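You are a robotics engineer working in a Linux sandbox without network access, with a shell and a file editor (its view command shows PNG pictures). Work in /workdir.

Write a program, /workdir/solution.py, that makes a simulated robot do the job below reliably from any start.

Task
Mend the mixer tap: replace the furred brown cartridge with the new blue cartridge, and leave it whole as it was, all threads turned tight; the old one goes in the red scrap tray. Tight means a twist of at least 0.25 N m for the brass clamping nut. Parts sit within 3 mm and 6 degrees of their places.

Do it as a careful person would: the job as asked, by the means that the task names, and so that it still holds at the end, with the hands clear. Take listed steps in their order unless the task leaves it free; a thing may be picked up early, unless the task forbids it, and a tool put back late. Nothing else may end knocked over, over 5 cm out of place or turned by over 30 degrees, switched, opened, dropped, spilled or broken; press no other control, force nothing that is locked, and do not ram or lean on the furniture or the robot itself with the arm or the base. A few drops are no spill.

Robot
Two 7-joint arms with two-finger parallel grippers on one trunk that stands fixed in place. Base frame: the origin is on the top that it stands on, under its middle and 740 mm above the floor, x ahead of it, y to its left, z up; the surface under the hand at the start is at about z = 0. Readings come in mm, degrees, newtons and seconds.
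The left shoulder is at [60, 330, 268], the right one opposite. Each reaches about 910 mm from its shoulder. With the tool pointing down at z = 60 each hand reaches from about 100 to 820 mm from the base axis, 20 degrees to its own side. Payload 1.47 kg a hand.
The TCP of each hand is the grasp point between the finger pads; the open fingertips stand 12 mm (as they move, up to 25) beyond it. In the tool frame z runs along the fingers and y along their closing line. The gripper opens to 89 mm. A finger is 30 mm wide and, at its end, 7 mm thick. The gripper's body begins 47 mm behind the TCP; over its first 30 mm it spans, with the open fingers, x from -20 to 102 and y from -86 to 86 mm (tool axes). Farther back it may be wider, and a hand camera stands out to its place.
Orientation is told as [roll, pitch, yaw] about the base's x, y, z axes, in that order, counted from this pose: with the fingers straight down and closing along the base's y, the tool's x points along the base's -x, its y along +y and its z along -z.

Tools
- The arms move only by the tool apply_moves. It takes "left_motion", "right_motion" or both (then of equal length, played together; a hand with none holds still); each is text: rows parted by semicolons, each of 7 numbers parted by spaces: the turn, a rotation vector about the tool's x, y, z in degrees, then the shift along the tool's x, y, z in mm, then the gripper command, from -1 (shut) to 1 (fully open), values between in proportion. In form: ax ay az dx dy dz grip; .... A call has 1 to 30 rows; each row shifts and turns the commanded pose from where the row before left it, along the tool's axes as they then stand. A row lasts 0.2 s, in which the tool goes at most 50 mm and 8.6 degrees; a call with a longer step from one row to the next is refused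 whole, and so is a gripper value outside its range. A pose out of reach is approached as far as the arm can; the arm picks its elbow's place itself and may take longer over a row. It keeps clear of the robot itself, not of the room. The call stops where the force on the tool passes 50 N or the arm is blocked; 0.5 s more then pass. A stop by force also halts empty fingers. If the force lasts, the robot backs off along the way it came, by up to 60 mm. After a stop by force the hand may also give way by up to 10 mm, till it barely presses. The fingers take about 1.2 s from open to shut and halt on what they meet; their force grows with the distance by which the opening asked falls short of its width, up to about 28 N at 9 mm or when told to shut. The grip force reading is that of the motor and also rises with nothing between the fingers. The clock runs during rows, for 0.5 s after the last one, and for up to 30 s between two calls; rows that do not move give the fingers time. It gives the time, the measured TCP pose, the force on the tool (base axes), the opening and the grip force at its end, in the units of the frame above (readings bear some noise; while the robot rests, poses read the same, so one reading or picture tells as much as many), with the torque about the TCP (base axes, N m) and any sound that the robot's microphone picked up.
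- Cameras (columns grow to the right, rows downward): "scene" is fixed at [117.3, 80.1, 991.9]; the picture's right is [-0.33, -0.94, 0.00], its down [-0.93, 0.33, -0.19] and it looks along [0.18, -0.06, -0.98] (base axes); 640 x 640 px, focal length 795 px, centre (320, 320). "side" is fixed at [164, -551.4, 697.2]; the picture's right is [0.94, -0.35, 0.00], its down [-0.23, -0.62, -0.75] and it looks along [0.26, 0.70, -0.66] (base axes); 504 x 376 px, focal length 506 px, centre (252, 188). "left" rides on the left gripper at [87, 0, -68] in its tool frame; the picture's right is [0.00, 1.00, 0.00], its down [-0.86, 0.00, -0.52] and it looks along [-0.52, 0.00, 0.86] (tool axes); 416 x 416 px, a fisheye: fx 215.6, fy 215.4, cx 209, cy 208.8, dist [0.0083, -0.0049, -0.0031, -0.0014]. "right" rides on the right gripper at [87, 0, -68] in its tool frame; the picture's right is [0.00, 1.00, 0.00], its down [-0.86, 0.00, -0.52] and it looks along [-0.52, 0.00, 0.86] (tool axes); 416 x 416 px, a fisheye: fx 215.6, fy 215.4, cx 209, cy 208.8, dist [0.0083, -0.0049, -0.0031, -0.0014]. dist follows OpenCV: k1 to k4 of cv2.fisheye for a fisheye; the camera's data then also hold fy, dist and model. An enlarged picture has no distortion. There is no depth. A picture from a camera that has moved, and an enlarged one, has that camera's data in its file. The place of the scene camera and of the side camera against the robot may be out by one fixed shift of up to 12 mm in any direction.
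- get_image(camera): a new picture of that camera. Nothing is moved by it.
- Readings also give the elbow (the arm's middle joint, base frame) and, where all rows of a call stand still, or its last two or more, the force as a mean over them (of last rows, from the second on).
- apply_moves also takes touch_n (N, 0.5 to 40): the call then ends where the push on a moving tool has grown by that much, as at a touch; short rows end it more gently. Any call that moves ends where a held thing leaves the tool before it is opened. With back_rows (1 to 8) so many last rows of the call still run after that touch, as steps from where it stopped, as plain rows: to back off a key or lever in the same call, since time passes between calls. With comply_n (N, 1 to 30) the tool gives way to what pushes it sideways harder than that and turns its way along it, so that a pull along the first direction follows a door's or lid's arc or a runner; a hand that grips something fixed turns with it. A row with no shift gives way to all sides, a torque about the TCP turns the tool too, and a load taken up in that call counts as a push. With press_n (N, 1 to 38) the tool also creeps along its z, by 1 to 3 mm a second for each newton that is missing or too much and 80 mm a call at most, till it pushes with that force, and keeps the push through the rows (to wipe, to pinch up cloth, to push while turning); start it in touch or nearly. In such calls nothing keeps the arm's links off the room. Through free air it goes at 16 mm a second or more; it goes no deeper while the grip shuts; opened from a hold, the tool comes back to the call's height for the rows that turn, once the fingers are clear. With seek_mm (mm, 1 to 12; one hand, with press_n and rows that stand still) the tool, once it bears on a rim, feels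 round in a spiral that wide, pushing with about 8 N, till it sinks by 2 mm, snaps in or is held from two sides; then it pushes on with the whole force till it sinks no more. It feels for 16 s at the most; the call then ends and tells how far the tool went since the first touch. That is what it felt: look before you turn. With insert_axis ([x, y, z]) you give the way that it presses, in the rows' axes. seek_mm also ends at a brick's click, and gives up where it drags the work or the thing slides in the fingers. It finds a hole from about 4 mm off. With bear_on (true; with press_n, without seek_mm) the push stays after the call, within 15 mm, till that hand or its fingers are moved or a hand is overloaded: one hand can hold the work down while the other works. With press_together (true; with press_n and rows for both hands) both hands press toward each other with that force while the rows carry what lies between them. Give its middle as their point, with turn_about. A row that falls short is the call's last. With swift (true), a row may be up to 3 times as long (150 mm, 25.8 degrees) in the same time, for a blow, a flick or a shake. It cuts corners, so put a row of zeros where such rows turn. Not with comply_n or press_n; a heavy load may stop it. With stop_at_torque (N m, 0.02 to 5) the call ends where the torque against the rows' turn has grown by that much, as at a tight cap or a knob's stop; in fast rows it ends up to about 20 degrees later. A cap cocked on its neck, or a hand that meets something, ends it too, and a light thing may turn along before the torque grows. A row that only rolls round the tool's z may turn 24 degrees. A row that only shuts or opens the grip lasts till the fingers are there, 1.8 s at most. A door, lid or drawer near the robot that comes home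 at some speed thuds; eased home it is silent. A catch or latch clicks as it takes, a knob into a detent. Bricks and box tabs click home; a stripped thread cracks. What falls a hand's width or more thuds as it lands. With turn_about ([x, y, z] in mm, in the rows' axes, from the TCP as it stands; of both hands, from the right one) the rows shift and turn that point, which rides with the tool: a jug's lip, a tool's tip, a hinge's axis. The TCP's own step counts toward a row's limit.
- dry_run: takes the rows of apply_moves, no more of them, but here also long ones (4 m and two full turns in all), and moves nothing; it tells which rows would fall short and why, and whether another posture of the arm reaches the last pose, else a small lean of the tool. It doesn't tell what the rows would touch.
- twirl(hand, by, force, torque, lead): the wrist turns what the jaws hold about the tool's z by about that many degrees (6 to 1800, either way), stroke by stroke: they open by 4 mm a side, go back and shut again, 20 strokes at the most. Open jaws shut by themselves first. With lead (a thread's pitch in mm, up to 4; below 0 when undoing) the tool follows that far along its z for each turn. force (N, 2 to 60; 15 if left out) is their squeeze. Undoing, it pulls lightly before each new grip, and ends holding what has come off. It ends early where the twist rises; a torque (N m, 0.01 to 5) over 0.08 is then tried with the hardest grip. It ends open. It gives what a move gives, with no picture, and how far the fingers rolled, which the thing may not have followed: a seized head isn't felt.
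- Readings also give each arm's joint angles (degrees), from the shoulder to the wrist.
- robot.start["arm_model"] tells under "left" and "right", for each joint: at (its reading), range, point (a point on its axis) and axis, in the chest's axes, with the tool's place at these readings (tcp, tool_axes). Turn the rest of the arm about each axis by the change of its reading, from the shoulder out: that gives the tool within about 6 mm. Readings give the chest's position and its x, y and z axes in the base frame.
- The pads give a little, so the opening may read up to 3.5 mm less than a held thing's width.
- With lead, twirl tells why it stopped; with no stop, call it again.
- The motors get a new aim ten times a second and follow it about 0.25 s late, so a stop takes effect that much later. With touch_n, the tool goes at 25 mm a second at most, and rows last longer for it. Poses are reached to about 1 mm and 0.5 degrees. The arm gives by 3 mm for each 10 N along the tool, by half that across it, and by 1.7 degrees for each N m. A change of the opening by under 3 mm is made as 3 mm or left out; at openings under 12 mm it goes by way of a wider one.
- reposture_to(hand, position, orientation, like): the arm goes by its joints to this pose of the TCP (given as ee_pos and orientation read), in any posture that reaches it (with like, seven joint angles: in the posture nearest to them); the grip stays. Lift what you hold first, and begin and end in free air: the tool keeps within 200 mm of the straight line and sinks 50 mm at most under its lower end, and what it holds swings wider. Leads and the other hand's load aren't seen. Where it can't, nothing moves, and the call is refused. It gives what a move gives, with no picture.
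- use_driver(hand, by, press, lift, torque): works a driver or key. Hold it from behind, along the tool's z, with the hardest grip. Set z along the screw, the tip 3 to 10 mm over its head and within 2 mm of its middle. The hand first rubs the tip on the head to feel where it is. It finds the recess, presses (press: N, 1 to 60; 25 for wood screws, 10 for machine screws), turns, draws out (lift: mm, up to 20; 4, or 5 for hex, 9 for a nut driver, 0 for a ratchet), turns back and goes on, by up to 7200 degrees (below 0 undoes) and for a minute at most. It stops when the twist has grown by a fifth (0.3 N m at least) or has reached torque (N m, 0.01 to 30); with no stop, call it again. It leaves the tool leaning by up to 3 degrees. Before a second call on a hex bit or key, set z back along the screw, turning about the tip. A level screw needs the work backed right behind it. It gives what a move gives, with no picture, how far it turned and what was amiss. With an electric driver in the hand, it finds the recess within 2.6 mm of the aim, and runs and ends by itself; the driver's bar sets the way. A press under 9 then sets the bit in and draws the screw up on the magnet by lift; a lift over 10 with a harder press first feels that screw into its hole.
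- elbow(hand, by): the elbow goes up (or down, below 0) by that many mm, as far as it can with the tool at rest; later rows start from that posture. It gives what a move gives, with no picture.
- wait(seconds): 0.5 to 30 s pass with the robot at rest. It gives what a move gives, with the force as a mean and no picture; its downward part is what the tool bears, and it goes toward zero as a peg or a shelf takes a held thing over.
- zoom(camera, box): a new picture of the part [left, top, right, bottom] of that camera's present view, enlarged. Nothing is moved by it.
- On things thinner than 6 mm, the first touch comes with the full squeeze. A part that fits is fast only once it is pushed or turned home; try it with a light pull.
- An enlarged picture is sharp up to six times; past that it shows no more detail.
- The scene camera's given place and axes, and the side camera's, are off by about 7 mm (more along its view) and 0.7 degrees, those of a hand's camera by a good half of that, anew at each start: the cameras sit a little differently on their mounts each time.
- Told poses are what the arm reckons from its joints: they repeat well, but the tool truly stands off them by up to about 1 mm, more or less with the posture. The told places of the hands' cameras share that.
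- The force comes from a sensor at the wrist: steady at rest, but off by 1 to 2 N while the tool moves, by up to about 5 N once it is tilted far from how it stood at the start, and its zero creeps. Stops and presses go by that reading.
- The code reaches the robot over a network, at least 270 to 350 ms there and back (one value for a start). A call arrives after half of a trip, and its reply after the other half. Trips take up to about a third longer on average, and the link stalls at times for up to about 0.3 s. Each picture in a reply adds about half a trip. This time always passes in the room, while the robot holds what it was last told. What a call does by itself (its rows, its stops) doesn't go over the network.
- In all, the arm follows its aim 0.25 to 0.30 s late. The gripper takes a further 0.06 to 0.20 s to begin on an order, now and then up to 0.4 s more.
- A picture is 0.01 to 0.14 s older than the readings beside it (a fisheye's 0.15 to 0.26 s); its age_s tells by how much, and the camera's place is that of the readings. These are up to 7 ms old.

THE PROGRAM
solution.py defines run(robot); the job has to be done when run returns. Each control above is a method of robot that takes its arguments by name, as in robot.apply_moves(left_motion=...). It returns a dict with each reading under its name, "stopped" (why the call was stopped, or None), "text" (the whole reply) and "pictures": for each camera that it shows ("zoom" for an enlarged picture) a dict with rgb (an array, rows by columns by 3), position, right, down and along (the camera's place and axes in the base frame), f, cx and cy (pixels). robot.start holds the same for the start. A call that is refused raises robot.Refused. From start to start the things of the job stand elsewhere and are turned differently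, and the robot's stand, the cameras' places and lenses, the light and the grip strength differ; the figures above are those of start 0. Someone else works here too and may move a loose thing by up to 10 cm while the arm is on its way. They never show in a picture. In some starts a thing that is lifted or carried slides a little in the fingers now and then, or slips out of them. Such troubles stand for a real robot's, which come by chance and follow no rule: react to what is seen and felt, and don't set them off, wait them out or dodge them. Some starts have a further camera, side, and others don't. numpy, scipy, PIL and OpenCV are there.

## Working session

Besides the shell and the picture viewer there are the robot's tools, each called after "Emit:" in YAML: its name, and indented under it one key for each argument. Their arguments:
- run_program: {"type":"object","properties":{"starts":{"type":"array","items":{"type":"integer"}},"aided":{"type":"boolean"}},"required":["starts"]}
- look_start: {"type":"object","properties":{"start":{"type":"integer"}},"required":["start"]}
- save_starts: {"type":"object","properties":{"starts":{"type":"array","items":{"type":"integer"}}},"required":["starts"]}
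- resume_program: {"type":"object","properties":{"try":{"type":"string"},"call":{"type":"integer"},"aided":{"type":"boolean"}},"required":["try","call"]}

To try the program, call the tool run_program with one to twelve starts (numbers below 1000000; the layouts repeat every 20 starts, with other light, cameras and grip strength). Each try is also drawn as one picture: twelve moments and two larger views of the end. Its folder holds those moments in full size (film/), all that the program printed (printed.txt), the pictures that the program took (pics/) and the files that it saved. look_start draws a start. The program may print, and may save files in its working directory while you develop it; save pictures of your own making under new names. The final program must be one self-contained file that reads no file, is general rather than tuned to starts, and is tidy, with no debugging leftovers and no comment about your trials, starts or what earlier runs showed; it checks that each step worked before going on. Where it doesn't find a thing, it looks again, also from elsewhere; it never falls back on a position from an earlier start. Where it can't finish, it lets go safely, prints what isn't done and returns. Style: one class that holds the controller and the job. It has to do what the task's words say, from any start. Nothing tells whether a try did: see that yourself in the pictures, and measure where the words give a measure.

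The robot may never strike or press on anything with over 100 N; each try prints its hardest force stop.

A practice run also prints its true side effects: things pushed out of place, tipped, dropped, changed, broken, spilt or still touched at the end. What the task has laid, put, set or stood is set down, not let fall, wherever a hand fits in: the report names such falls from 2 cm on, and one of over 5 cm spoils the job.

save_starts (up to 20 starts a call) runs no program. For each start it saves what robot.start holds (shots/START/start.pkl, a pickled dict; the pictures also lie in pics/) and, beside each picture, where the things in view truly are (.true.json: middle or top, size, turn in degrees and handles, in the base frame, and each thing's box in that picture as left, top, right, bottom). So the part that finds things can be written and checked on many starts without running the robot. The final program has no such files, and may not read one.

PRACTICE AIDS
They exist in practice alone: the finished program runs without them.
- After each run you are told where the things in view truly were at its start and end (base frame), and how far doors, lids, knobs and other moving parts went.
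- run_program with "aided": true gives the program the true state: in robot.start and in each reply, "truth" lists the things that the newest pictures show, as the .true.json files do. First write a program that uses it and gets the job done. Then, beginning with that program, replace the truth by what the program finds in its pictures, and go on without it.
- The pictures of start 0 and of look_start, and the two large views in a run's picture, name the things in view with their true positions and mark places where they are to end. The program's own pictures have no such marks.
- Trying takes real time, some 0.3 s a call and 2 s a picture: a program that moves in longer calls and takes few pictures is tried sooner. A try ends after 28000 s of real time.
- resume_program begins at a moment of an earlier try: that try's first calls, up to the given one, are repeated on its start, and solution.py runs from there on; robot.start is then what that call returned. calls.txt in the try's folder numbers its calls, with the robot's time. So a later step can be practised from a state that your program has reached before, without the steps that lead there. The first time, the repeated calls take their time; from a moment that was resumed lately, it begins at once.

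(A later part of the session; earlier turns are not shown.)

View /workdir/v/a.png

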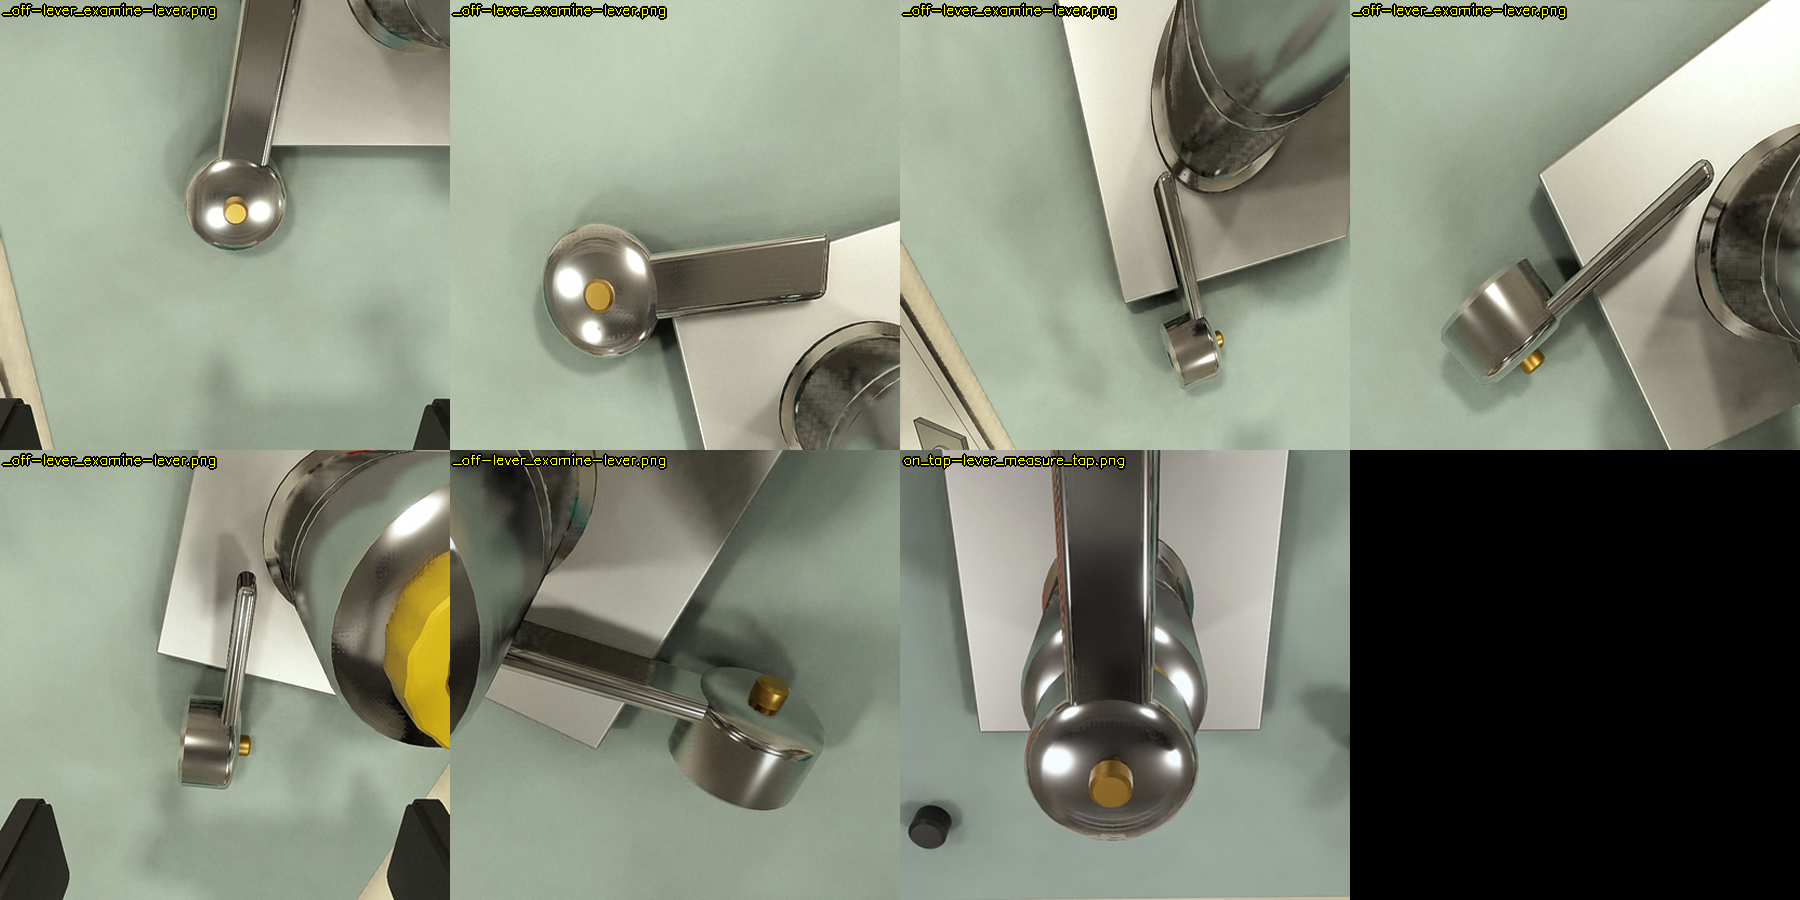

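```bash
cd /workdir/src; cat a_geometry.py
```

```text
"""Mends a mixer tap: takes it apart, swaps the furred cartridge for the new one and builds it up again.

The left arm does the work and its hand camera the looking. Things are found by laying the edges of their
models on the edges in the pictures. Lengths are in mm and angles in degrees. A placement is a 4 x 4 matrix;
a stance is the hand's (x, y, z, roll, pitch, yaw). In the hand's frame z runs from the fingertips to the wrist,
y along the closing line, and the camera stands out toward -x. A part's frame has its origin in the middle of
its foot, z along its axis and x toward its key or arm.
"""
from functools import lru_cache
from types import SimpleNamespace

import cv2
import numpy as np
from numpy.linalg import inv, norm
from scipy.ndimage import distance_transform_edt, gaussian_filter1d, maximum_filter1d
from scipy.optimize import least_squares
from scipy.spatial import ConvexHull
from scipy.spatial.transform import Rotation


# ---------------------------------------------------------------- placements

def unit(v):
    return v / np.maximum(norm(v, axis=-1, keepdims=True), 1e-9)


def pose(at=(0, 0, 0), roll=0.0, pitch=0.0, yaw=0.0):
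    """A placement from a point and turns about the fixed x, y and z."""
    m = np.eye(4)
    m[:3, :3] = Rotation.from_euler('xyz', [roll, pitch, yaw], degrees=True).as_matrix()
    m[:3, 3] = at
    return m


def place(m, points):
    return np.asarray(points, float) @ m[:3, :3].T + m[:3, 3]


def nudge(at, pivot, change):
    """A placement after a shift and a turn about the pivot, both along the base axes."""
    m = np.eye(4)
    m[:3, :3] = Rotation.from_rotvec(change[3:], degrees=True).as_matrix()
    m[:3, 3] = pivot + change[:3] - m[:3, :3] @ pivot
    return m @ at


def frame(stance):
    return pose(stance[:3], *stance[3:])


def stance_of(m):
    """The stance of a hand placement, with the yaw inside the wrist's range."""
    roll, pitch, yaw = Rotation.from_matrix(m[:3, :3]).as_euler('xyz', degrees=True)
    return np.array([*m[:3, 3], roll, pitch, (yaw + 30) % 360 - 30])


def raised(stance, by):
    return np.asarray(stance, float) + [0, 0, by, 0, 0, 0]


def tilt_of(m):
    return float(np.degrees(np.arccos(np.clip(m[2, 2], -1, 1))))


def yaw_of(m):
    return float(np.degrees(np.arctan2(m[1, 0], m[0, 0])))


def lattice(reach, step):
    """Shifts on a grid that fills the given reach along x, y and z."""
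    lines = [np.arange(-int(r / step), int(r / step) + 1) * step for r in reach]
    return np.stack(np.meshgrid(*lines), 3).reshape(-1, 3).astype(float)


# ---------------------------------------------------------------- models

def lathe(profile, sides=48):
    """The rings of a turned solid; the (radius, height) profile runs out along its foot, up and in."""
    angle = np.arange(sides) * 2 * np.pi / sides
    return np.array([np.stack([r * np.cos(angle), r * np.sin(angle), np.full(sides, z)], 1) for r, z in profile])


def rounded(radius, start, inner, top):
    """A quarter ellipse in a profile, from the side wall to the top."""
    return [(inner + (radius - inner) * np.cos(a), start + (top - start) * np.sin(a))
            for a in np.linspace(0, np.pi / 2, 9)]


def block(x, y, z):
    """The rings of a box with the given ranges."""
    rim = np.array([(y[1], z[0]), (y[1], z[1]), (y[0], z[1]), (y[0], z[0])], float)
    middle = np.tile(rim.mean(0), (4, 1))
    return np.array([np.c_[np.full(4, at), ring] for ring, at in zip((middle, rim, rim, middle), np.repeat(x, 2))])


def mesh(solids, mirror=False, mark=None):
    """The faces of some solids, and short pieces of all their edges with the normals on either side.

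    A mirror is chrome; a mark is the (points, tint) of a small patch of another colour."""
    faces, normals, edges = [], [], []
    for rings in solids:
        beside = np.roll(rings, -1, 1)
        quads = np.stack([rings[:-1], beside[:-1], beside[1:], rings[1:]], 2)
        normal = unit(np.cross(quads[:, :, 2] - quads[:, :, 0], quads[:, :, 3] - quads[:, :, 1]))
        faces.append(quads.reshape(-1, 4, 3))
        normals.append(normal.reshape(-1, 3))
        edges.append(np.stack([rings[:-1], beside[:-1], np.roll(normal, 1, 0), normal], 2).reshape(-1, 4, 3))
        edges.append(np.stack([rings[:-1], rings[1:], np.roll(normal, 1, 1), normal], 2).reshape(-1, 4, 3))
    edges = np.concatenate(edges)
    span = edges[:, 1] - edges[:, 0]
    count = np.ceil(norm(span, axis=1) / 2.0).astype(int)
    which = np.repeat(np.arange(len(edges)), count)
    share = np.concatenate([(np.arange(n) + 0.5) / n for n in count if n])
    corners, sides = edges[:, 0], edges[which, 2:]
    return SimpleNamespace(
        solids=solids, mirror=mirror, mark=mark, faces=np.concatenate(faces), normals=np.concatenate(normals),
        sides=sides, points=corners[which] + span[which] * share[:, None], steps=span[which] / count[which, None],
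        sharp=np.sum(sides[:, 0] * sides[:, 1], 1) < 0.85, hull=corners[ConvexHull(corners).vertices],
        middle=(corners.min(0) + corners.max(0)) / 2, size=np.ptp(corners, axis=0))


def pinches(width, low, high, turns=range(0, 360, 15), axis=np.eye(4)):
    """Ways for the pads to meet a part along a stretch of an axis: a frame with y across, width and length."""
    return [(axis @ pose([0, 0, (low + high) / 2], yaw=turn), width, high - low) for turn in turns]


GREY, BRASS, RED = (0.03, -0.1), (0.21, -0.78), (0.85, -0.1)


def cartridge(title, tint):
    return SimpleNamespace(
        title=title, tint=tint, clarity=0.62, seat=74, entry=4, period=360, width=21, tips=42, press=5, poke=None,
        shape=mesh([lathe([(0, 0), (15, 0), (15, 35), (10.5, 35), (10.5, 62), (0, 62)]),
                    block((-4.5, 4.5), (-4.5, 4.5), (62, 78.1)), block((14.5, 18.4), (-3.25, 3.25), (9.7, 34.3))],
                   mark=(np.array([(16.7, 0, 34.4), (18.5, 0, 30), (18.5, 0, 24)]), RED)),
        lean=9, rests=[(0, 0, 1), (1, 0, 0), (1, 1.7, 0), (1, -1.7, 0), (-1, 1.7, 0), (-1, -1.7, 0)],
        pinches=pinches(21, 36, 62) + pinches(30, 2, 34))


# tint: colour as log(red / green), log(blue / green).   clarity: how strong its edges usually show.
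# seat: height of its foot in the tap.   entry: the most that it stands above that once it has gone on.
# period: the turn after which it looks the same.   width, tips: opening and fingertip height in the plain grip.
# press: force that takes it home.   poke: opening at which the fingertips can push a snap fit from above.
# lean: the tilt from which it still falls onto its foot.   rests: where "up" may be when it lies loose.
LEVER_ARM = pose([0, 0, 20], pitch=90)
PARTS = {
    'cap': SimpleNamespace(
        title='lever cap', tint=GREY, clarity=0.68, seat=162, entry=3.5, period=15, width=19, tips=2.5, press=18,
        shape=mesh([lathe([(0, 7), (5.5, 7), (5.5, 0), (9.5, 0), (9.5, 12), (7.5, 14), (0, 14)])]),
        poke=0, lean=30, rests=[(0, 0, 1), (0, 0, -1), (1, 0, 0)], pinches=pinches(19, 0, 12)),
    'lever': SimpleNamespace(
        title='lever', tint=GREY, clarity=0.5, seat=137, entry=6, period=360, width=41.5, tips=4, press=28,
        shape=mesh([lathe([(0, 0), (20.9, 0), *rounded(20.9, 19.8, 15.5, 24.9), (5, 24.9), (5, 30), (4, 31), (0, 31)]),
                    block((15, 76.8), (-8.1, 8.1), (16.5, 22.5))],
                   mirror=True, mark=(lathe([(2, 31.1), (5.1, 28.5)], 6).reshape(-1, 3), BRASS)),
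        poke=14, lean=30,
        rests=[(0, 0, 1), (-0.17, 1, 0), (-0.17, -1, 0), (-0.12, 0, -1), (-0.08, 0.47, -0.88), (-0.08, -0.47, -0.88)],
        pinches=pinches(41.5, 0, 20) + pinches(18, 26, 70, (0, 180), LEVER_ARM)
        + pinches(7, 26, 70, (90, 270), LEVER_ARM)),
    'ring': SimpleNamespace(
        title='limit ring', tint=(0.16, -1.14), clarity=0.66, seat=123, entry=4, period=15, width=36, tips=2, press=3,
        shape=mesh([lathe([(11.9, 0), (17.25, 0), (18, 0.75), (18, 11.25), (17.25, 12), (11.9, 12), (11.15, 11.25),
                           (11.15, 0.75), (11.9, 0)])]),
        poke=None, lean=45, rests=[(0, 0, 1), (1, 0, 0)], pinches=pinches(36, 0, 12)),
    'dome': SimpleNamespace(
        title='dome cover', tint=GREY, clarity=0.53, seat=82, entry=7, period=15, width=55, tips=16, press=24,
        shape=mesh([lathe([(25.2, 0), (27.7, 0), *rounded(27.7, 34.4, 21.3, 40.5), (11.85, 41.1), (11.85, 37),
                           (25.2, 37), (25.2, 0)])], mirror=True),
        poke=26, lean=25, rests=[(0, 0, 1), (0, 0, -1), (1, 0, 0)], pinches=pinches(55, 0, 34)),
    'nut': SimpleNamespace(
        title='clamping nut', tint=BRASS, clarity=0.66, seat=86, entry=9, period=60, width=42.5, tips=6, press=4,
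        shape=mesh([lathe([(23, 0), (24.7, 0), (24.7, 24), (23, 24), (23, 0)], 6),
                    lathe([(19.5, 0), (21.3, 0), (21.3, 28.4), (20.6, 29.1), (12, 29.1), (11.3, 28.4), (19.5, 26),
                           (19.5, 0)])]),
        poke=None, lean=28, rests=[(0, 0, 1), (0, 0, -1), (0, 1, 0)],
        pinches=pinches(42.5, 0, 24, range(0, 360, 60)) + pinches(49, 0, 24, range(30, 360, 60))),
    'old': cartridge('old cartridge', (0.24, -0.41)),
    'new': cartridge('new cartridge', (-0.37, 0.43)),
}
COVERS = ('cap', 'lever', 'ring', 'dome', 'nut')
PITCH, THREAD = 1.5, 4.5

BODY = [block((-60.5, 56.8), (-64.6, 64.6), (10, 22)),
        lathe([(0, 22), (27.4, 22), (27.4, 82.5), (18.65, 82.5), (18.65, 94.3), (16, 94.3), (16, 74), (0, 74)]),
        place(pose([99.5, 0, 74], pitch=-7), block((-80, 0), (-10, 10), (-18, 0)))]
TRAY = mesh([block((-55, 55), (-45, 45), (0, 4)),
             *(block(x, (-45, 45), (0, 30)) for x in ((-55, -50), (50, 55))),
             *(block((-55, 55), y, (0, 30)) for y in ((-45, -40), (40, 45)))])


@lru_cache(maxsize=None)
def tap_shape(stack):
    """The tap's body with the given (name, yaw) parts in their seats."""
    seated = [place(pose([0, 0, PARTS[name].seat], yaw=yaw), solid)
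              for name, yaw in stack for solid in PARTS[name].shape.solids]
    return mesh(BODY + seated)


def fingertip(gap):
    """How far the fingertips stand beyond the TCP."""
    return float(np.interp(gap, [0, 12, 20, 30, 40, 50, 60, 75, 89], [25, 25.6, 25.7, 25.3, 24.6, 23.3, 21.4, 17.5, 12.3]))


@lru_cache(maxsize=None)
def pads(gap):
    return mesh([block((-15.5, 15.5), (y, y + 7), (-fingertip(gap), 45)) for y in (gap / 2, -gap / 2 - 7)])


@lru_cache(maxsize=None)
def hand_points(gap):
    """Points that fill the fingers, the gripper's body, its camera and the wrist."""
    half, end = gap / 2, -fingertip(gap)
    boxes = [((-15.5, 15.5), (half, half + 7), (end, 45), 5),
             ((-12, 12), (half + 7, half + 14), (end + 13, 45), 7),
             ((-13, 13), (half + 14, half + 22), (end + 40, end + 95), 9),
             ((-13, 13), (half + 22, half + 36), (end + 52, end + 95), 9),
             ((-13, 13), (half + 36, half + 50), (end + 64, end + 95), 9),
             ((-21, 21), (0, 50), (47, 80), 10), ((-30, 30), (0, 50), (80, 120), 14),
             ((-38, 38), (0, 50), (120, 205), 16), ((32, 57), (0, 17), (85, 125), 12),
             ((-106, -68), (0, 15), (50, 90), 10), ((-68, -20), (0, 12), (70, 100), 12),
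             ((-65, 65), (0, 65), (205, 340), 22)]
    side = np.concatenate([
        np.stack(np.meshgrid(*(np.linspace(a, b, int((b - a) / step) + 2) for a, b in ranges)), 3).reshape(-1, 3)
        for *ranges, step in boxes])
    return np.concatenate([side, side * [1, -1, 1]])


@lru_cache(maxsize=None)
def hand_hull(gap):
    points = hand_points(gap)
    return points[ConvexHull(points).vertices]


# ---------------------------------------------------------------- pictures

def make_view(picture, mend=np.eye(4)):
    """A picture with its camera's placement, mended by a correction in the camera's own axes."""
    at = pose(picture['position'])
    at[:3, :3] = Rotation.from_matrix(np.array([picture['right'], picture['down'], picture['along']]).T).as_matrix()
    rgb = np.asarray(picture['rgb'], np.float32)
    level = cv2.GaussianBlur(np.log(rgb + 12), (0, 0), 1.0)
    return SimpleNamespace(
        at=at @ mend, tone=cv2.GaussianBlur(np.log(rgb + 25), (0, 0), 0.8), tint=level[..., ::2] - level[..., 1:2],
        size=np.array(rgb.shape[1::-1]), focal=np.array([picture['f'], picture.get('fy', picture['f'])]),
        centre=np.array([picture['cx'], picture['cy']]) - 0.5,
        dist=picture['dist'] if picture.get('model') == 'fisheye' else None)


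def project(view, points):
    local = (np.asarray(points, float) - view.at[:3, 3]) @ view.at[:3, :3]
    if view.dist is None:
        return view.centre + view.focal * local[..., :2] / np.maximum(local[..., 2:], 1e-6)
    angle = np.arctan2(norm(local[..., :2], axis=-1), local[..., 2])
    bent = np.maximum(angle * np.polyval([*view.dist[::-1], 1], angle ** 2), 0.9 * angle)
    return view.centre + view.focal * unit(local[..., :2]) * bent[..., None]


def sample(image, pixels):
    pixels = pixels.astype(np.float32)
    return cv2.remap(image, pixels[..., 0], pixels[..., 1], cv2.INTER_LINEAR, borderMode=cv2.BORDER_REPLICATE)


def hidden(shape, at, eye, points):
    """Which of the points a shape at this placement hides from the eye."""
    eye, points = place(inv(at), eye), place(inv(at), points)
    rays = (points - eye).astype(np.float32)
    depth = np.sum((shape.faces[:, 0] - eye) * shape.normals, 1).astype(np.float32)
    faces, normals, depth = shape.faces[depth < 0] - eye, shape.normals[depth < 0], depth[depth < 0]
    walls = np.cross(faces, np.roll(faces, -1, 1)).astype(np.float32)
    covered = depth > (rays - 0.8 * unit(rays)) @ normals.T.astype(np.float32)
    for k in range(4):
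        covered &= rays @ walls[:, k].T <= 0
    return covered.any(1)


def outline(shape, at, view, others=()):
    """Points and steps along the edges of a shape that show in a view; in chrome the horizon is one of them."""
    eye = view.at[:3, 3]
    gaze = unit(place(inv(at), eye) - shape.points)
    facing = np.einsum('nkj,nj->nk', shape.sides, gaze)
    front = facing > 0
    keep = (front[:, 0] != front[:, 1]) | (shape.sharp & front[:, 0])
    if shape.mirror:
        skyward = (2 * facing[..., None] * shape.sides - gaze[:, None]) @ at[2, :3] > -0.1
        keep |= front[:, 0] & (skyward[:, 0] != skyward[:, 1])
    points, steps = place(at, shape.points[keep]), shape.steps[keep] @ at[:3, :3].T
    for other, other_at in [(shape, at), *others]:
        seen = ~hidden(other, other_at, eye, points)
        if seen.sum() > 8:
            points, steps = points[seen], steps[seen]
    return points, steps


def edge_profiles(view, points, steps, reach):
    """How much like an edge the picture looks at each pixel across the given edge pieces."""
    pixels = project(view, points)
    along = project(view, points + steps) - pixels
    across = unit(along)[:, ::-1] * [1, -1]
    line = pixels[:, None] + across[:, None] * np.arange(-reach, reach + 1)[:, None]
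    tones = sum(sample(view.tone, line + k * unit(along)[:, None]) for k in (-3, -1, 1, 3)) / 4
    slope = norm(np.gradient(tones, axis=1), axis=2)
    crest = np.maximum(slope - gaussian_filter1d(slope, 3.0, axis=1), 0)
    inside = np.all((line > 1) & (line < view.size - 2), 2)
    return crest / (crest + 0.02) * inside, across, norm(along, axis=1) * inside[:, reach]


def leeway(shifts, turns, axes=np.eye(4)):
    """The likely errors of a guess along and about some axes, each as a row of a shift and a turn."""
    sizes = np.array([*shifts, *turns], float)
    return (np.kron(np.eye(2), axes[:3, :3].T) * sizes[:, None])[sizes > 0]


def mark_shows(shape, at, views):
    """The share of a shape's mark that is seen where it should be."""
    if shape.mark is None:
        return 0.0
    points, hits = place(at, shape.mark[0]), []
    for view in views:
        open_to_view = ~hidden(shape, at, view.at[:3, 3], points)
        hits += list((norm(sample(view.tint, project(view, points)[None])[0] - shape.mark[1], axis=1) < 0.45)[open_to_view])
    return sum(hits) / max(len(hits), 1)


def fit(shape, at, views, freedom, others=()):
    """Lays a shape's edges on those in the views, within the freedom. Gives their strength and the placement."""
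    rng = np.random.default_rng(0)
    total = np.zeros(len(freedom))
    for spread in (1.0, 0.4, 0.15):
        pivot = place(at, shape.middle)
        seen = []
        for view in views:
            points, steps = outline(shape, at, view, others)
            moves = freedom[:, None, :3] + np.cross(np.radians(freedom[:, None, 3:]), points - pivot)
            seen.append((view, points, steps, (project(view, points + moves * 0.01) - project(view, points)) * 100))
        scale = np.sqrt(np.mean(np.concatenate([np.sum(flow ** 2, (0, 2)) for *_, flow in seen])) / 2)
        reach = int(np.clip(3 * spread * scale, 8, 90))
        rows = []
        for view, points, steps, flow in seen:
            profile, across, length = edge_profiles(view, points, steps, reach)
            rows.append((profile, np.sum(flow * across, 2).T,
                         length * norm(points - view.at[:3, 3], axis=1) / view.focal[0]))
        profile, gain, length = (np.concatenate(column) for column in zip(*rows))
        weight = length / max(length.sum(), 50.0)
        mean, cover = np.zeros(len(freedom)), np.eye(len(freedom)) * spread ** 2
        for _ in range(9):
            blur = 0.3 * np.sqrt(np.mean(np.sum(gain @ cover * gain, 1)))
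            soft = gaussian_filter1d(maximum_filter1d(profile, 1 + 2 * int(blur / 2), axis=1), max(blur, 0.3), axis=1)
            tries = rng.multivariate_normal(mean, cover, 400)
            grid = np.stack(np.broadcast_arrays(tries @ gain.T + reach, np.arange(len(gain))), 2)
            worth = sample(soft.astype(np.float32), grid) @ weight - 0.002 * np.sum((tries + total) ** 2, 1)
            best = tries[np.argsort(-worth)[:40]]
            mean, cover = best.mean(0), 0.8 * np.atleast_2d(np.cov(best.T)) + 0.2 * cover
        total += mean
        at = nudge(at, pivot, mean @ freedom)
    return float(worth.max()) + 0.12 * mark_shows(shape, at, views), at


def best_fits(shape, guesses, views, freedom, others=()):
    """The fits from several guesses, the strongest first."""
    return sorted((fit(shape, at, views, freedom, others) for at in guesses), key=lambda item: -item[0])


def edge_maps(view, slack):
    """Edge strength for eight directions, stacked one below the other and widened by some pixels."""
    du, dv = np.gradient(view.tone, axis=1), np.gradient(view.tone, axis=0)
    size = 1 + 2 * int(slack)
    maps = []
    for angle in np.arange(8) * np.pi / 8:
        c, s = np.cos(angle), np.sin(angle)
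        slope = norm(du * c + dv * s, axis=2) - norm(dv * c - du * s, axis=2)
        crest = np.maximum(slope - cv2.GaussianBlur(np.maximum(slope, 0), (0, 0), 3.0), 0)
        strength = cv2.GaussianBlur((crest / (crest + 0.03)).astype(np.float32), (0, 0), 0.7)
        strength = cv2.GaussianBlur(cv2.dilate(strength, np.ones((size, size))), (0, 0), 0.3 + slack / 2)
        strength[[0, -1]] = strength[:, [0, -1]] = 0
        maps.append(strength)
    return np.concatenate(maps)


def sweep(shape, guesses, view, shifts, step, others=()):
    """Tries each guess at each shift, which lie a step apart; gives their best places, the strongest first."""
    distance = norm(place(guesses[0], shape.middle) - view.at[:3, 3])
    maps = edge_maps(view, 0.5 * step * view.focal[0] / distance)
    found = []
    for at in guesses:
        points, steps = outline(shape, at, view, others)
        along = project(view, points + steps) - project(view, points)
        run = np.cumsum(norm(along, axis=1))
        pick = np.searchsorted(run, (np.arange(120) + 0.5) / 120 * run[-1])
        pixels = np.clip(project(view, points[pick] + shifts[:, None]), 0, view.size - 1)
        pixels[..., 1] += np.round(np.arctan2(-along[pick, 0], along[pick, 1]) * 8 / np.pi) % 8 * view.size[1]
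        worth = sample(maps, pixels).mean(1)
        found.append((worth.max(), pose(shifts[worth.argmax()]) @ at))
    return [at for _, at in sorted(found, key=lambda item: -item[0])]


def has_tint(part, at, view):
    """Whether a fair share of a part's model lies on its colour."""
    pixels = project(view, place(at, part.shape.points[::7]))
    return np.percentile(norm(sample(view.tint, pixels[None])[0] - part.tint, axis=1), 20) < 0.27


# ---------------------------------------------------------------- maps of the top

CELL = 2.0
GRID = np.stack(np.meshgrid(np.arange(-80, 760, CELL), np.arange(-460, 740, CELL), indexing='ij'), 2)
BOARD_TOP = 10.0


def cells(points):
    index = np.round((np.asarray(points)[..., :2] - GRID[0, 0]) / CELL).astype(int)
    return tuple(np.moveaxis(np.clip(index, 0, np.array(GRID.shape[:2]) - 1), -1, 0))


def level_pixels(view, z):
    """The pixel of each map cell at a height, and whether it shows in the wide view above the fingers."""
    pixels = project(view, np.dstack([GRID, np.full(GRID.shape[:2], z)]))
    return pixels, (norm(pixels - view.centre, axis=2) < 0.49 * view.size[0]) & (pixels[..., 1] < 0.6 * view.size[1])


def covered_by(view, things):
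    """The pixels of a view that some (shape, placement) things take up."""
    mask = np.zeros(view.size[::-1], np.uint8)
    for shape, at in things:
        for solid in shape.solids:
            corners = project(view, place(at, solid.reshape(-1, 3)))
            cv2.fillConvexPoly(mask, cv2.convexHull(np.round(corners).astype(np.int32)), 1)
    return cv2.dilate(mask, np.ones((7, 7))).astype(np.float32)


def largest_box(mask):
    """The placement and the sides, the longer along x, of the rectangle round a map's largest patch."""
    mask = cv2.morphologyEx(mask.astype(np.uint8), cv2.MORPH_OPEN, np.ones((4, 4)))
    count, labels, stats, _ = cv2.connectedComponentsWithStats(mask)
    if count < 2:
        return np.eye(4), np.zeros(2)
    patch = labels == 1 + stats[1:, cv2.CC_STAT_AREA].argmax()
    centre, sides, turn = cv2.minAreaRect(GRID[patch].astype(np.float32))
    return pose([*centre, 0], yaw=turn + 90 * (sides[0] < sides[1])), np.array(sorted(sides)[::-1])


def within(at, sides):
    """The map cells inside a rectangle."""
    return np.all(np.abs((GRID - at[:2, 3]) @ at[:2, :2]) < np.asarray(sides) / 2, 2)


def heights(shape, at):
    """The height of a shape's top over each map cell, a little widened."""
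    faces = place(at, shape.faces[shape.normals @ at[2, :3] > 0.02])
    tops = faces[..., 2].max(1)
    corners = np.stack(cells(faces)[::-1], 2).astype(np.int32)
    layer = np.zeros(GRID.shape[:2], np.float32)
    for k in np.argsort(tops):
        cv2.fillConvexPoly(layer, corners[k], float(tops[k]))
    return cv2.dilate(layer, np.ones((3, 3)))


def headroom(points, relief):
    """How far the lowest of some points stays above a map of heights."""
    return float(np.min(points[:, 2] - relief[cells(points)]))


def peaks(score, apart, least, most):
    """The places of a map's highest peaks that lie some way apart."""
    score, found = score.copy(), []
    while len(found) < most and score.max() > least:
        found.append(GRID[np.unravel_index(score.argmax(), score.shape)])
        score[norm(GRID - found[-1], axis=2) < apart] = -np.inf
    return found


# ---------------------------------------------------------------- grips

LEANS = np.array([(roll, pitch) for roll in range(-60, 61, 5) for pitch in range(-25, 76, 5)], float)


def opening(width):
    return int(round(width)) + 16


def plain_grip(part, turn):
    """A part's placement in a hand that holds it from straight above; at no turn its x faces the camera."""
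    return pose([0, 0, -fingertip(part.width) - part.tips], yaw=180 + turn)


def best_lean(part, grasp, width):
    """The hand's roll and pitch that set a held part down nearest to upright, and how poor that is.

    A part that can't be brought near enough for its weight to stand it up is laid on its side."""
    x, y, z = grasp[:3, 2]
    exact = np.degrees([np.arctan2(y, z), -np.arcsin(np.clip(x, -1, 1))])
    leans = np.vstack([np.clip(exact, LEANS.min(0), LEANS.max(0)), LEANS])
    roll, pitch = np.radians(leans).T
    ups = np.stack([-np.sin(pitch), np.cos(pitch) * np.sin(roll), np.cos(pitch) * np.cos(roll)])
    lowest = (place(grasp, part.shape.hull[::3]) @ ups).min(0)
    drop = np.maximum(lowest + 1 - (hand_hull(opening(width)) @ ups).min(0), 0)
    tilt = np.degrees(np.arccos(np.clip(grasp[:3, 2] @ ups, -1, 1)))
    kind = np.min([1.5 * (tilt / part.lean) ** 2, 5 + ((tilt - 88) / 10) ** 2, 10 + ((tilt - 180) / 30) ** 2], 0)
    cost = (kind + 0.3 * drop + 0.06 * (place(grasp, part.shape.middle) @ ups - lowest)
            + (leans[:, 0] / 70) ** 2 + (leans[:, 1] / 90) ** 2)
    return float(cost.min()), leans[cost.argmin()]


def other_grips(part, at, rng):
    """Grips from all sides on a part as it lies, as (part in hand, width), the best for standing it up first."""
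    floor = place(at, part.shape.hull)[:, 2].min()
    found = []
    for _ in range(6000):
        across, width, length = part.pinches[rng.integers(len(part.pinches))]
        towards = across @ pose(pitch=rng.uniform(0, 360))
        up = (at @ towards)[2, :3]
        if up[2] < 0.25 or abs(up[1]) > 0.8 or up[0] > 0.45:
            continue
        end = fingertip(width)
        for side, depth in rng.uniform((-22, -10), (22, 30), (3, 2)):
            grasp = inv(towards @ pose([side, 0, end - depth]))
            line = place(grasp @ across, np.outer(np.arange(-length / 2, length / 2, 0.5), [0, 0, 1]))
            cover = 0.5 * np.sum((np.abs(line[:, 0]) < 14.5) & (line[:, 2] > 1.5 - end) & (line[:, 2] < 25))
            if cover < 3 or place(at @ inv(grasp), hand_hull(opening(width)))[:, 2].min() < floor + 1.5:
                continue
            x, y, z = place(grasp, part.shape.points[::5]).T
            if np.any((z > 42) | ((np.abs(x) < 17.5) & (z > -end - 2) & (np.abs(y) > width / 2 + 1))):
                continue
            cost = best_lean(part, grasp, width)[0] + 8 / cover + up[0] ** 2 / 2 + up[1] ** 2
            found.append((cost, grasp, width))
    return [(grasp, width) for _, grasp, width in sorted(found, key=lambda item: item[0])]
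```

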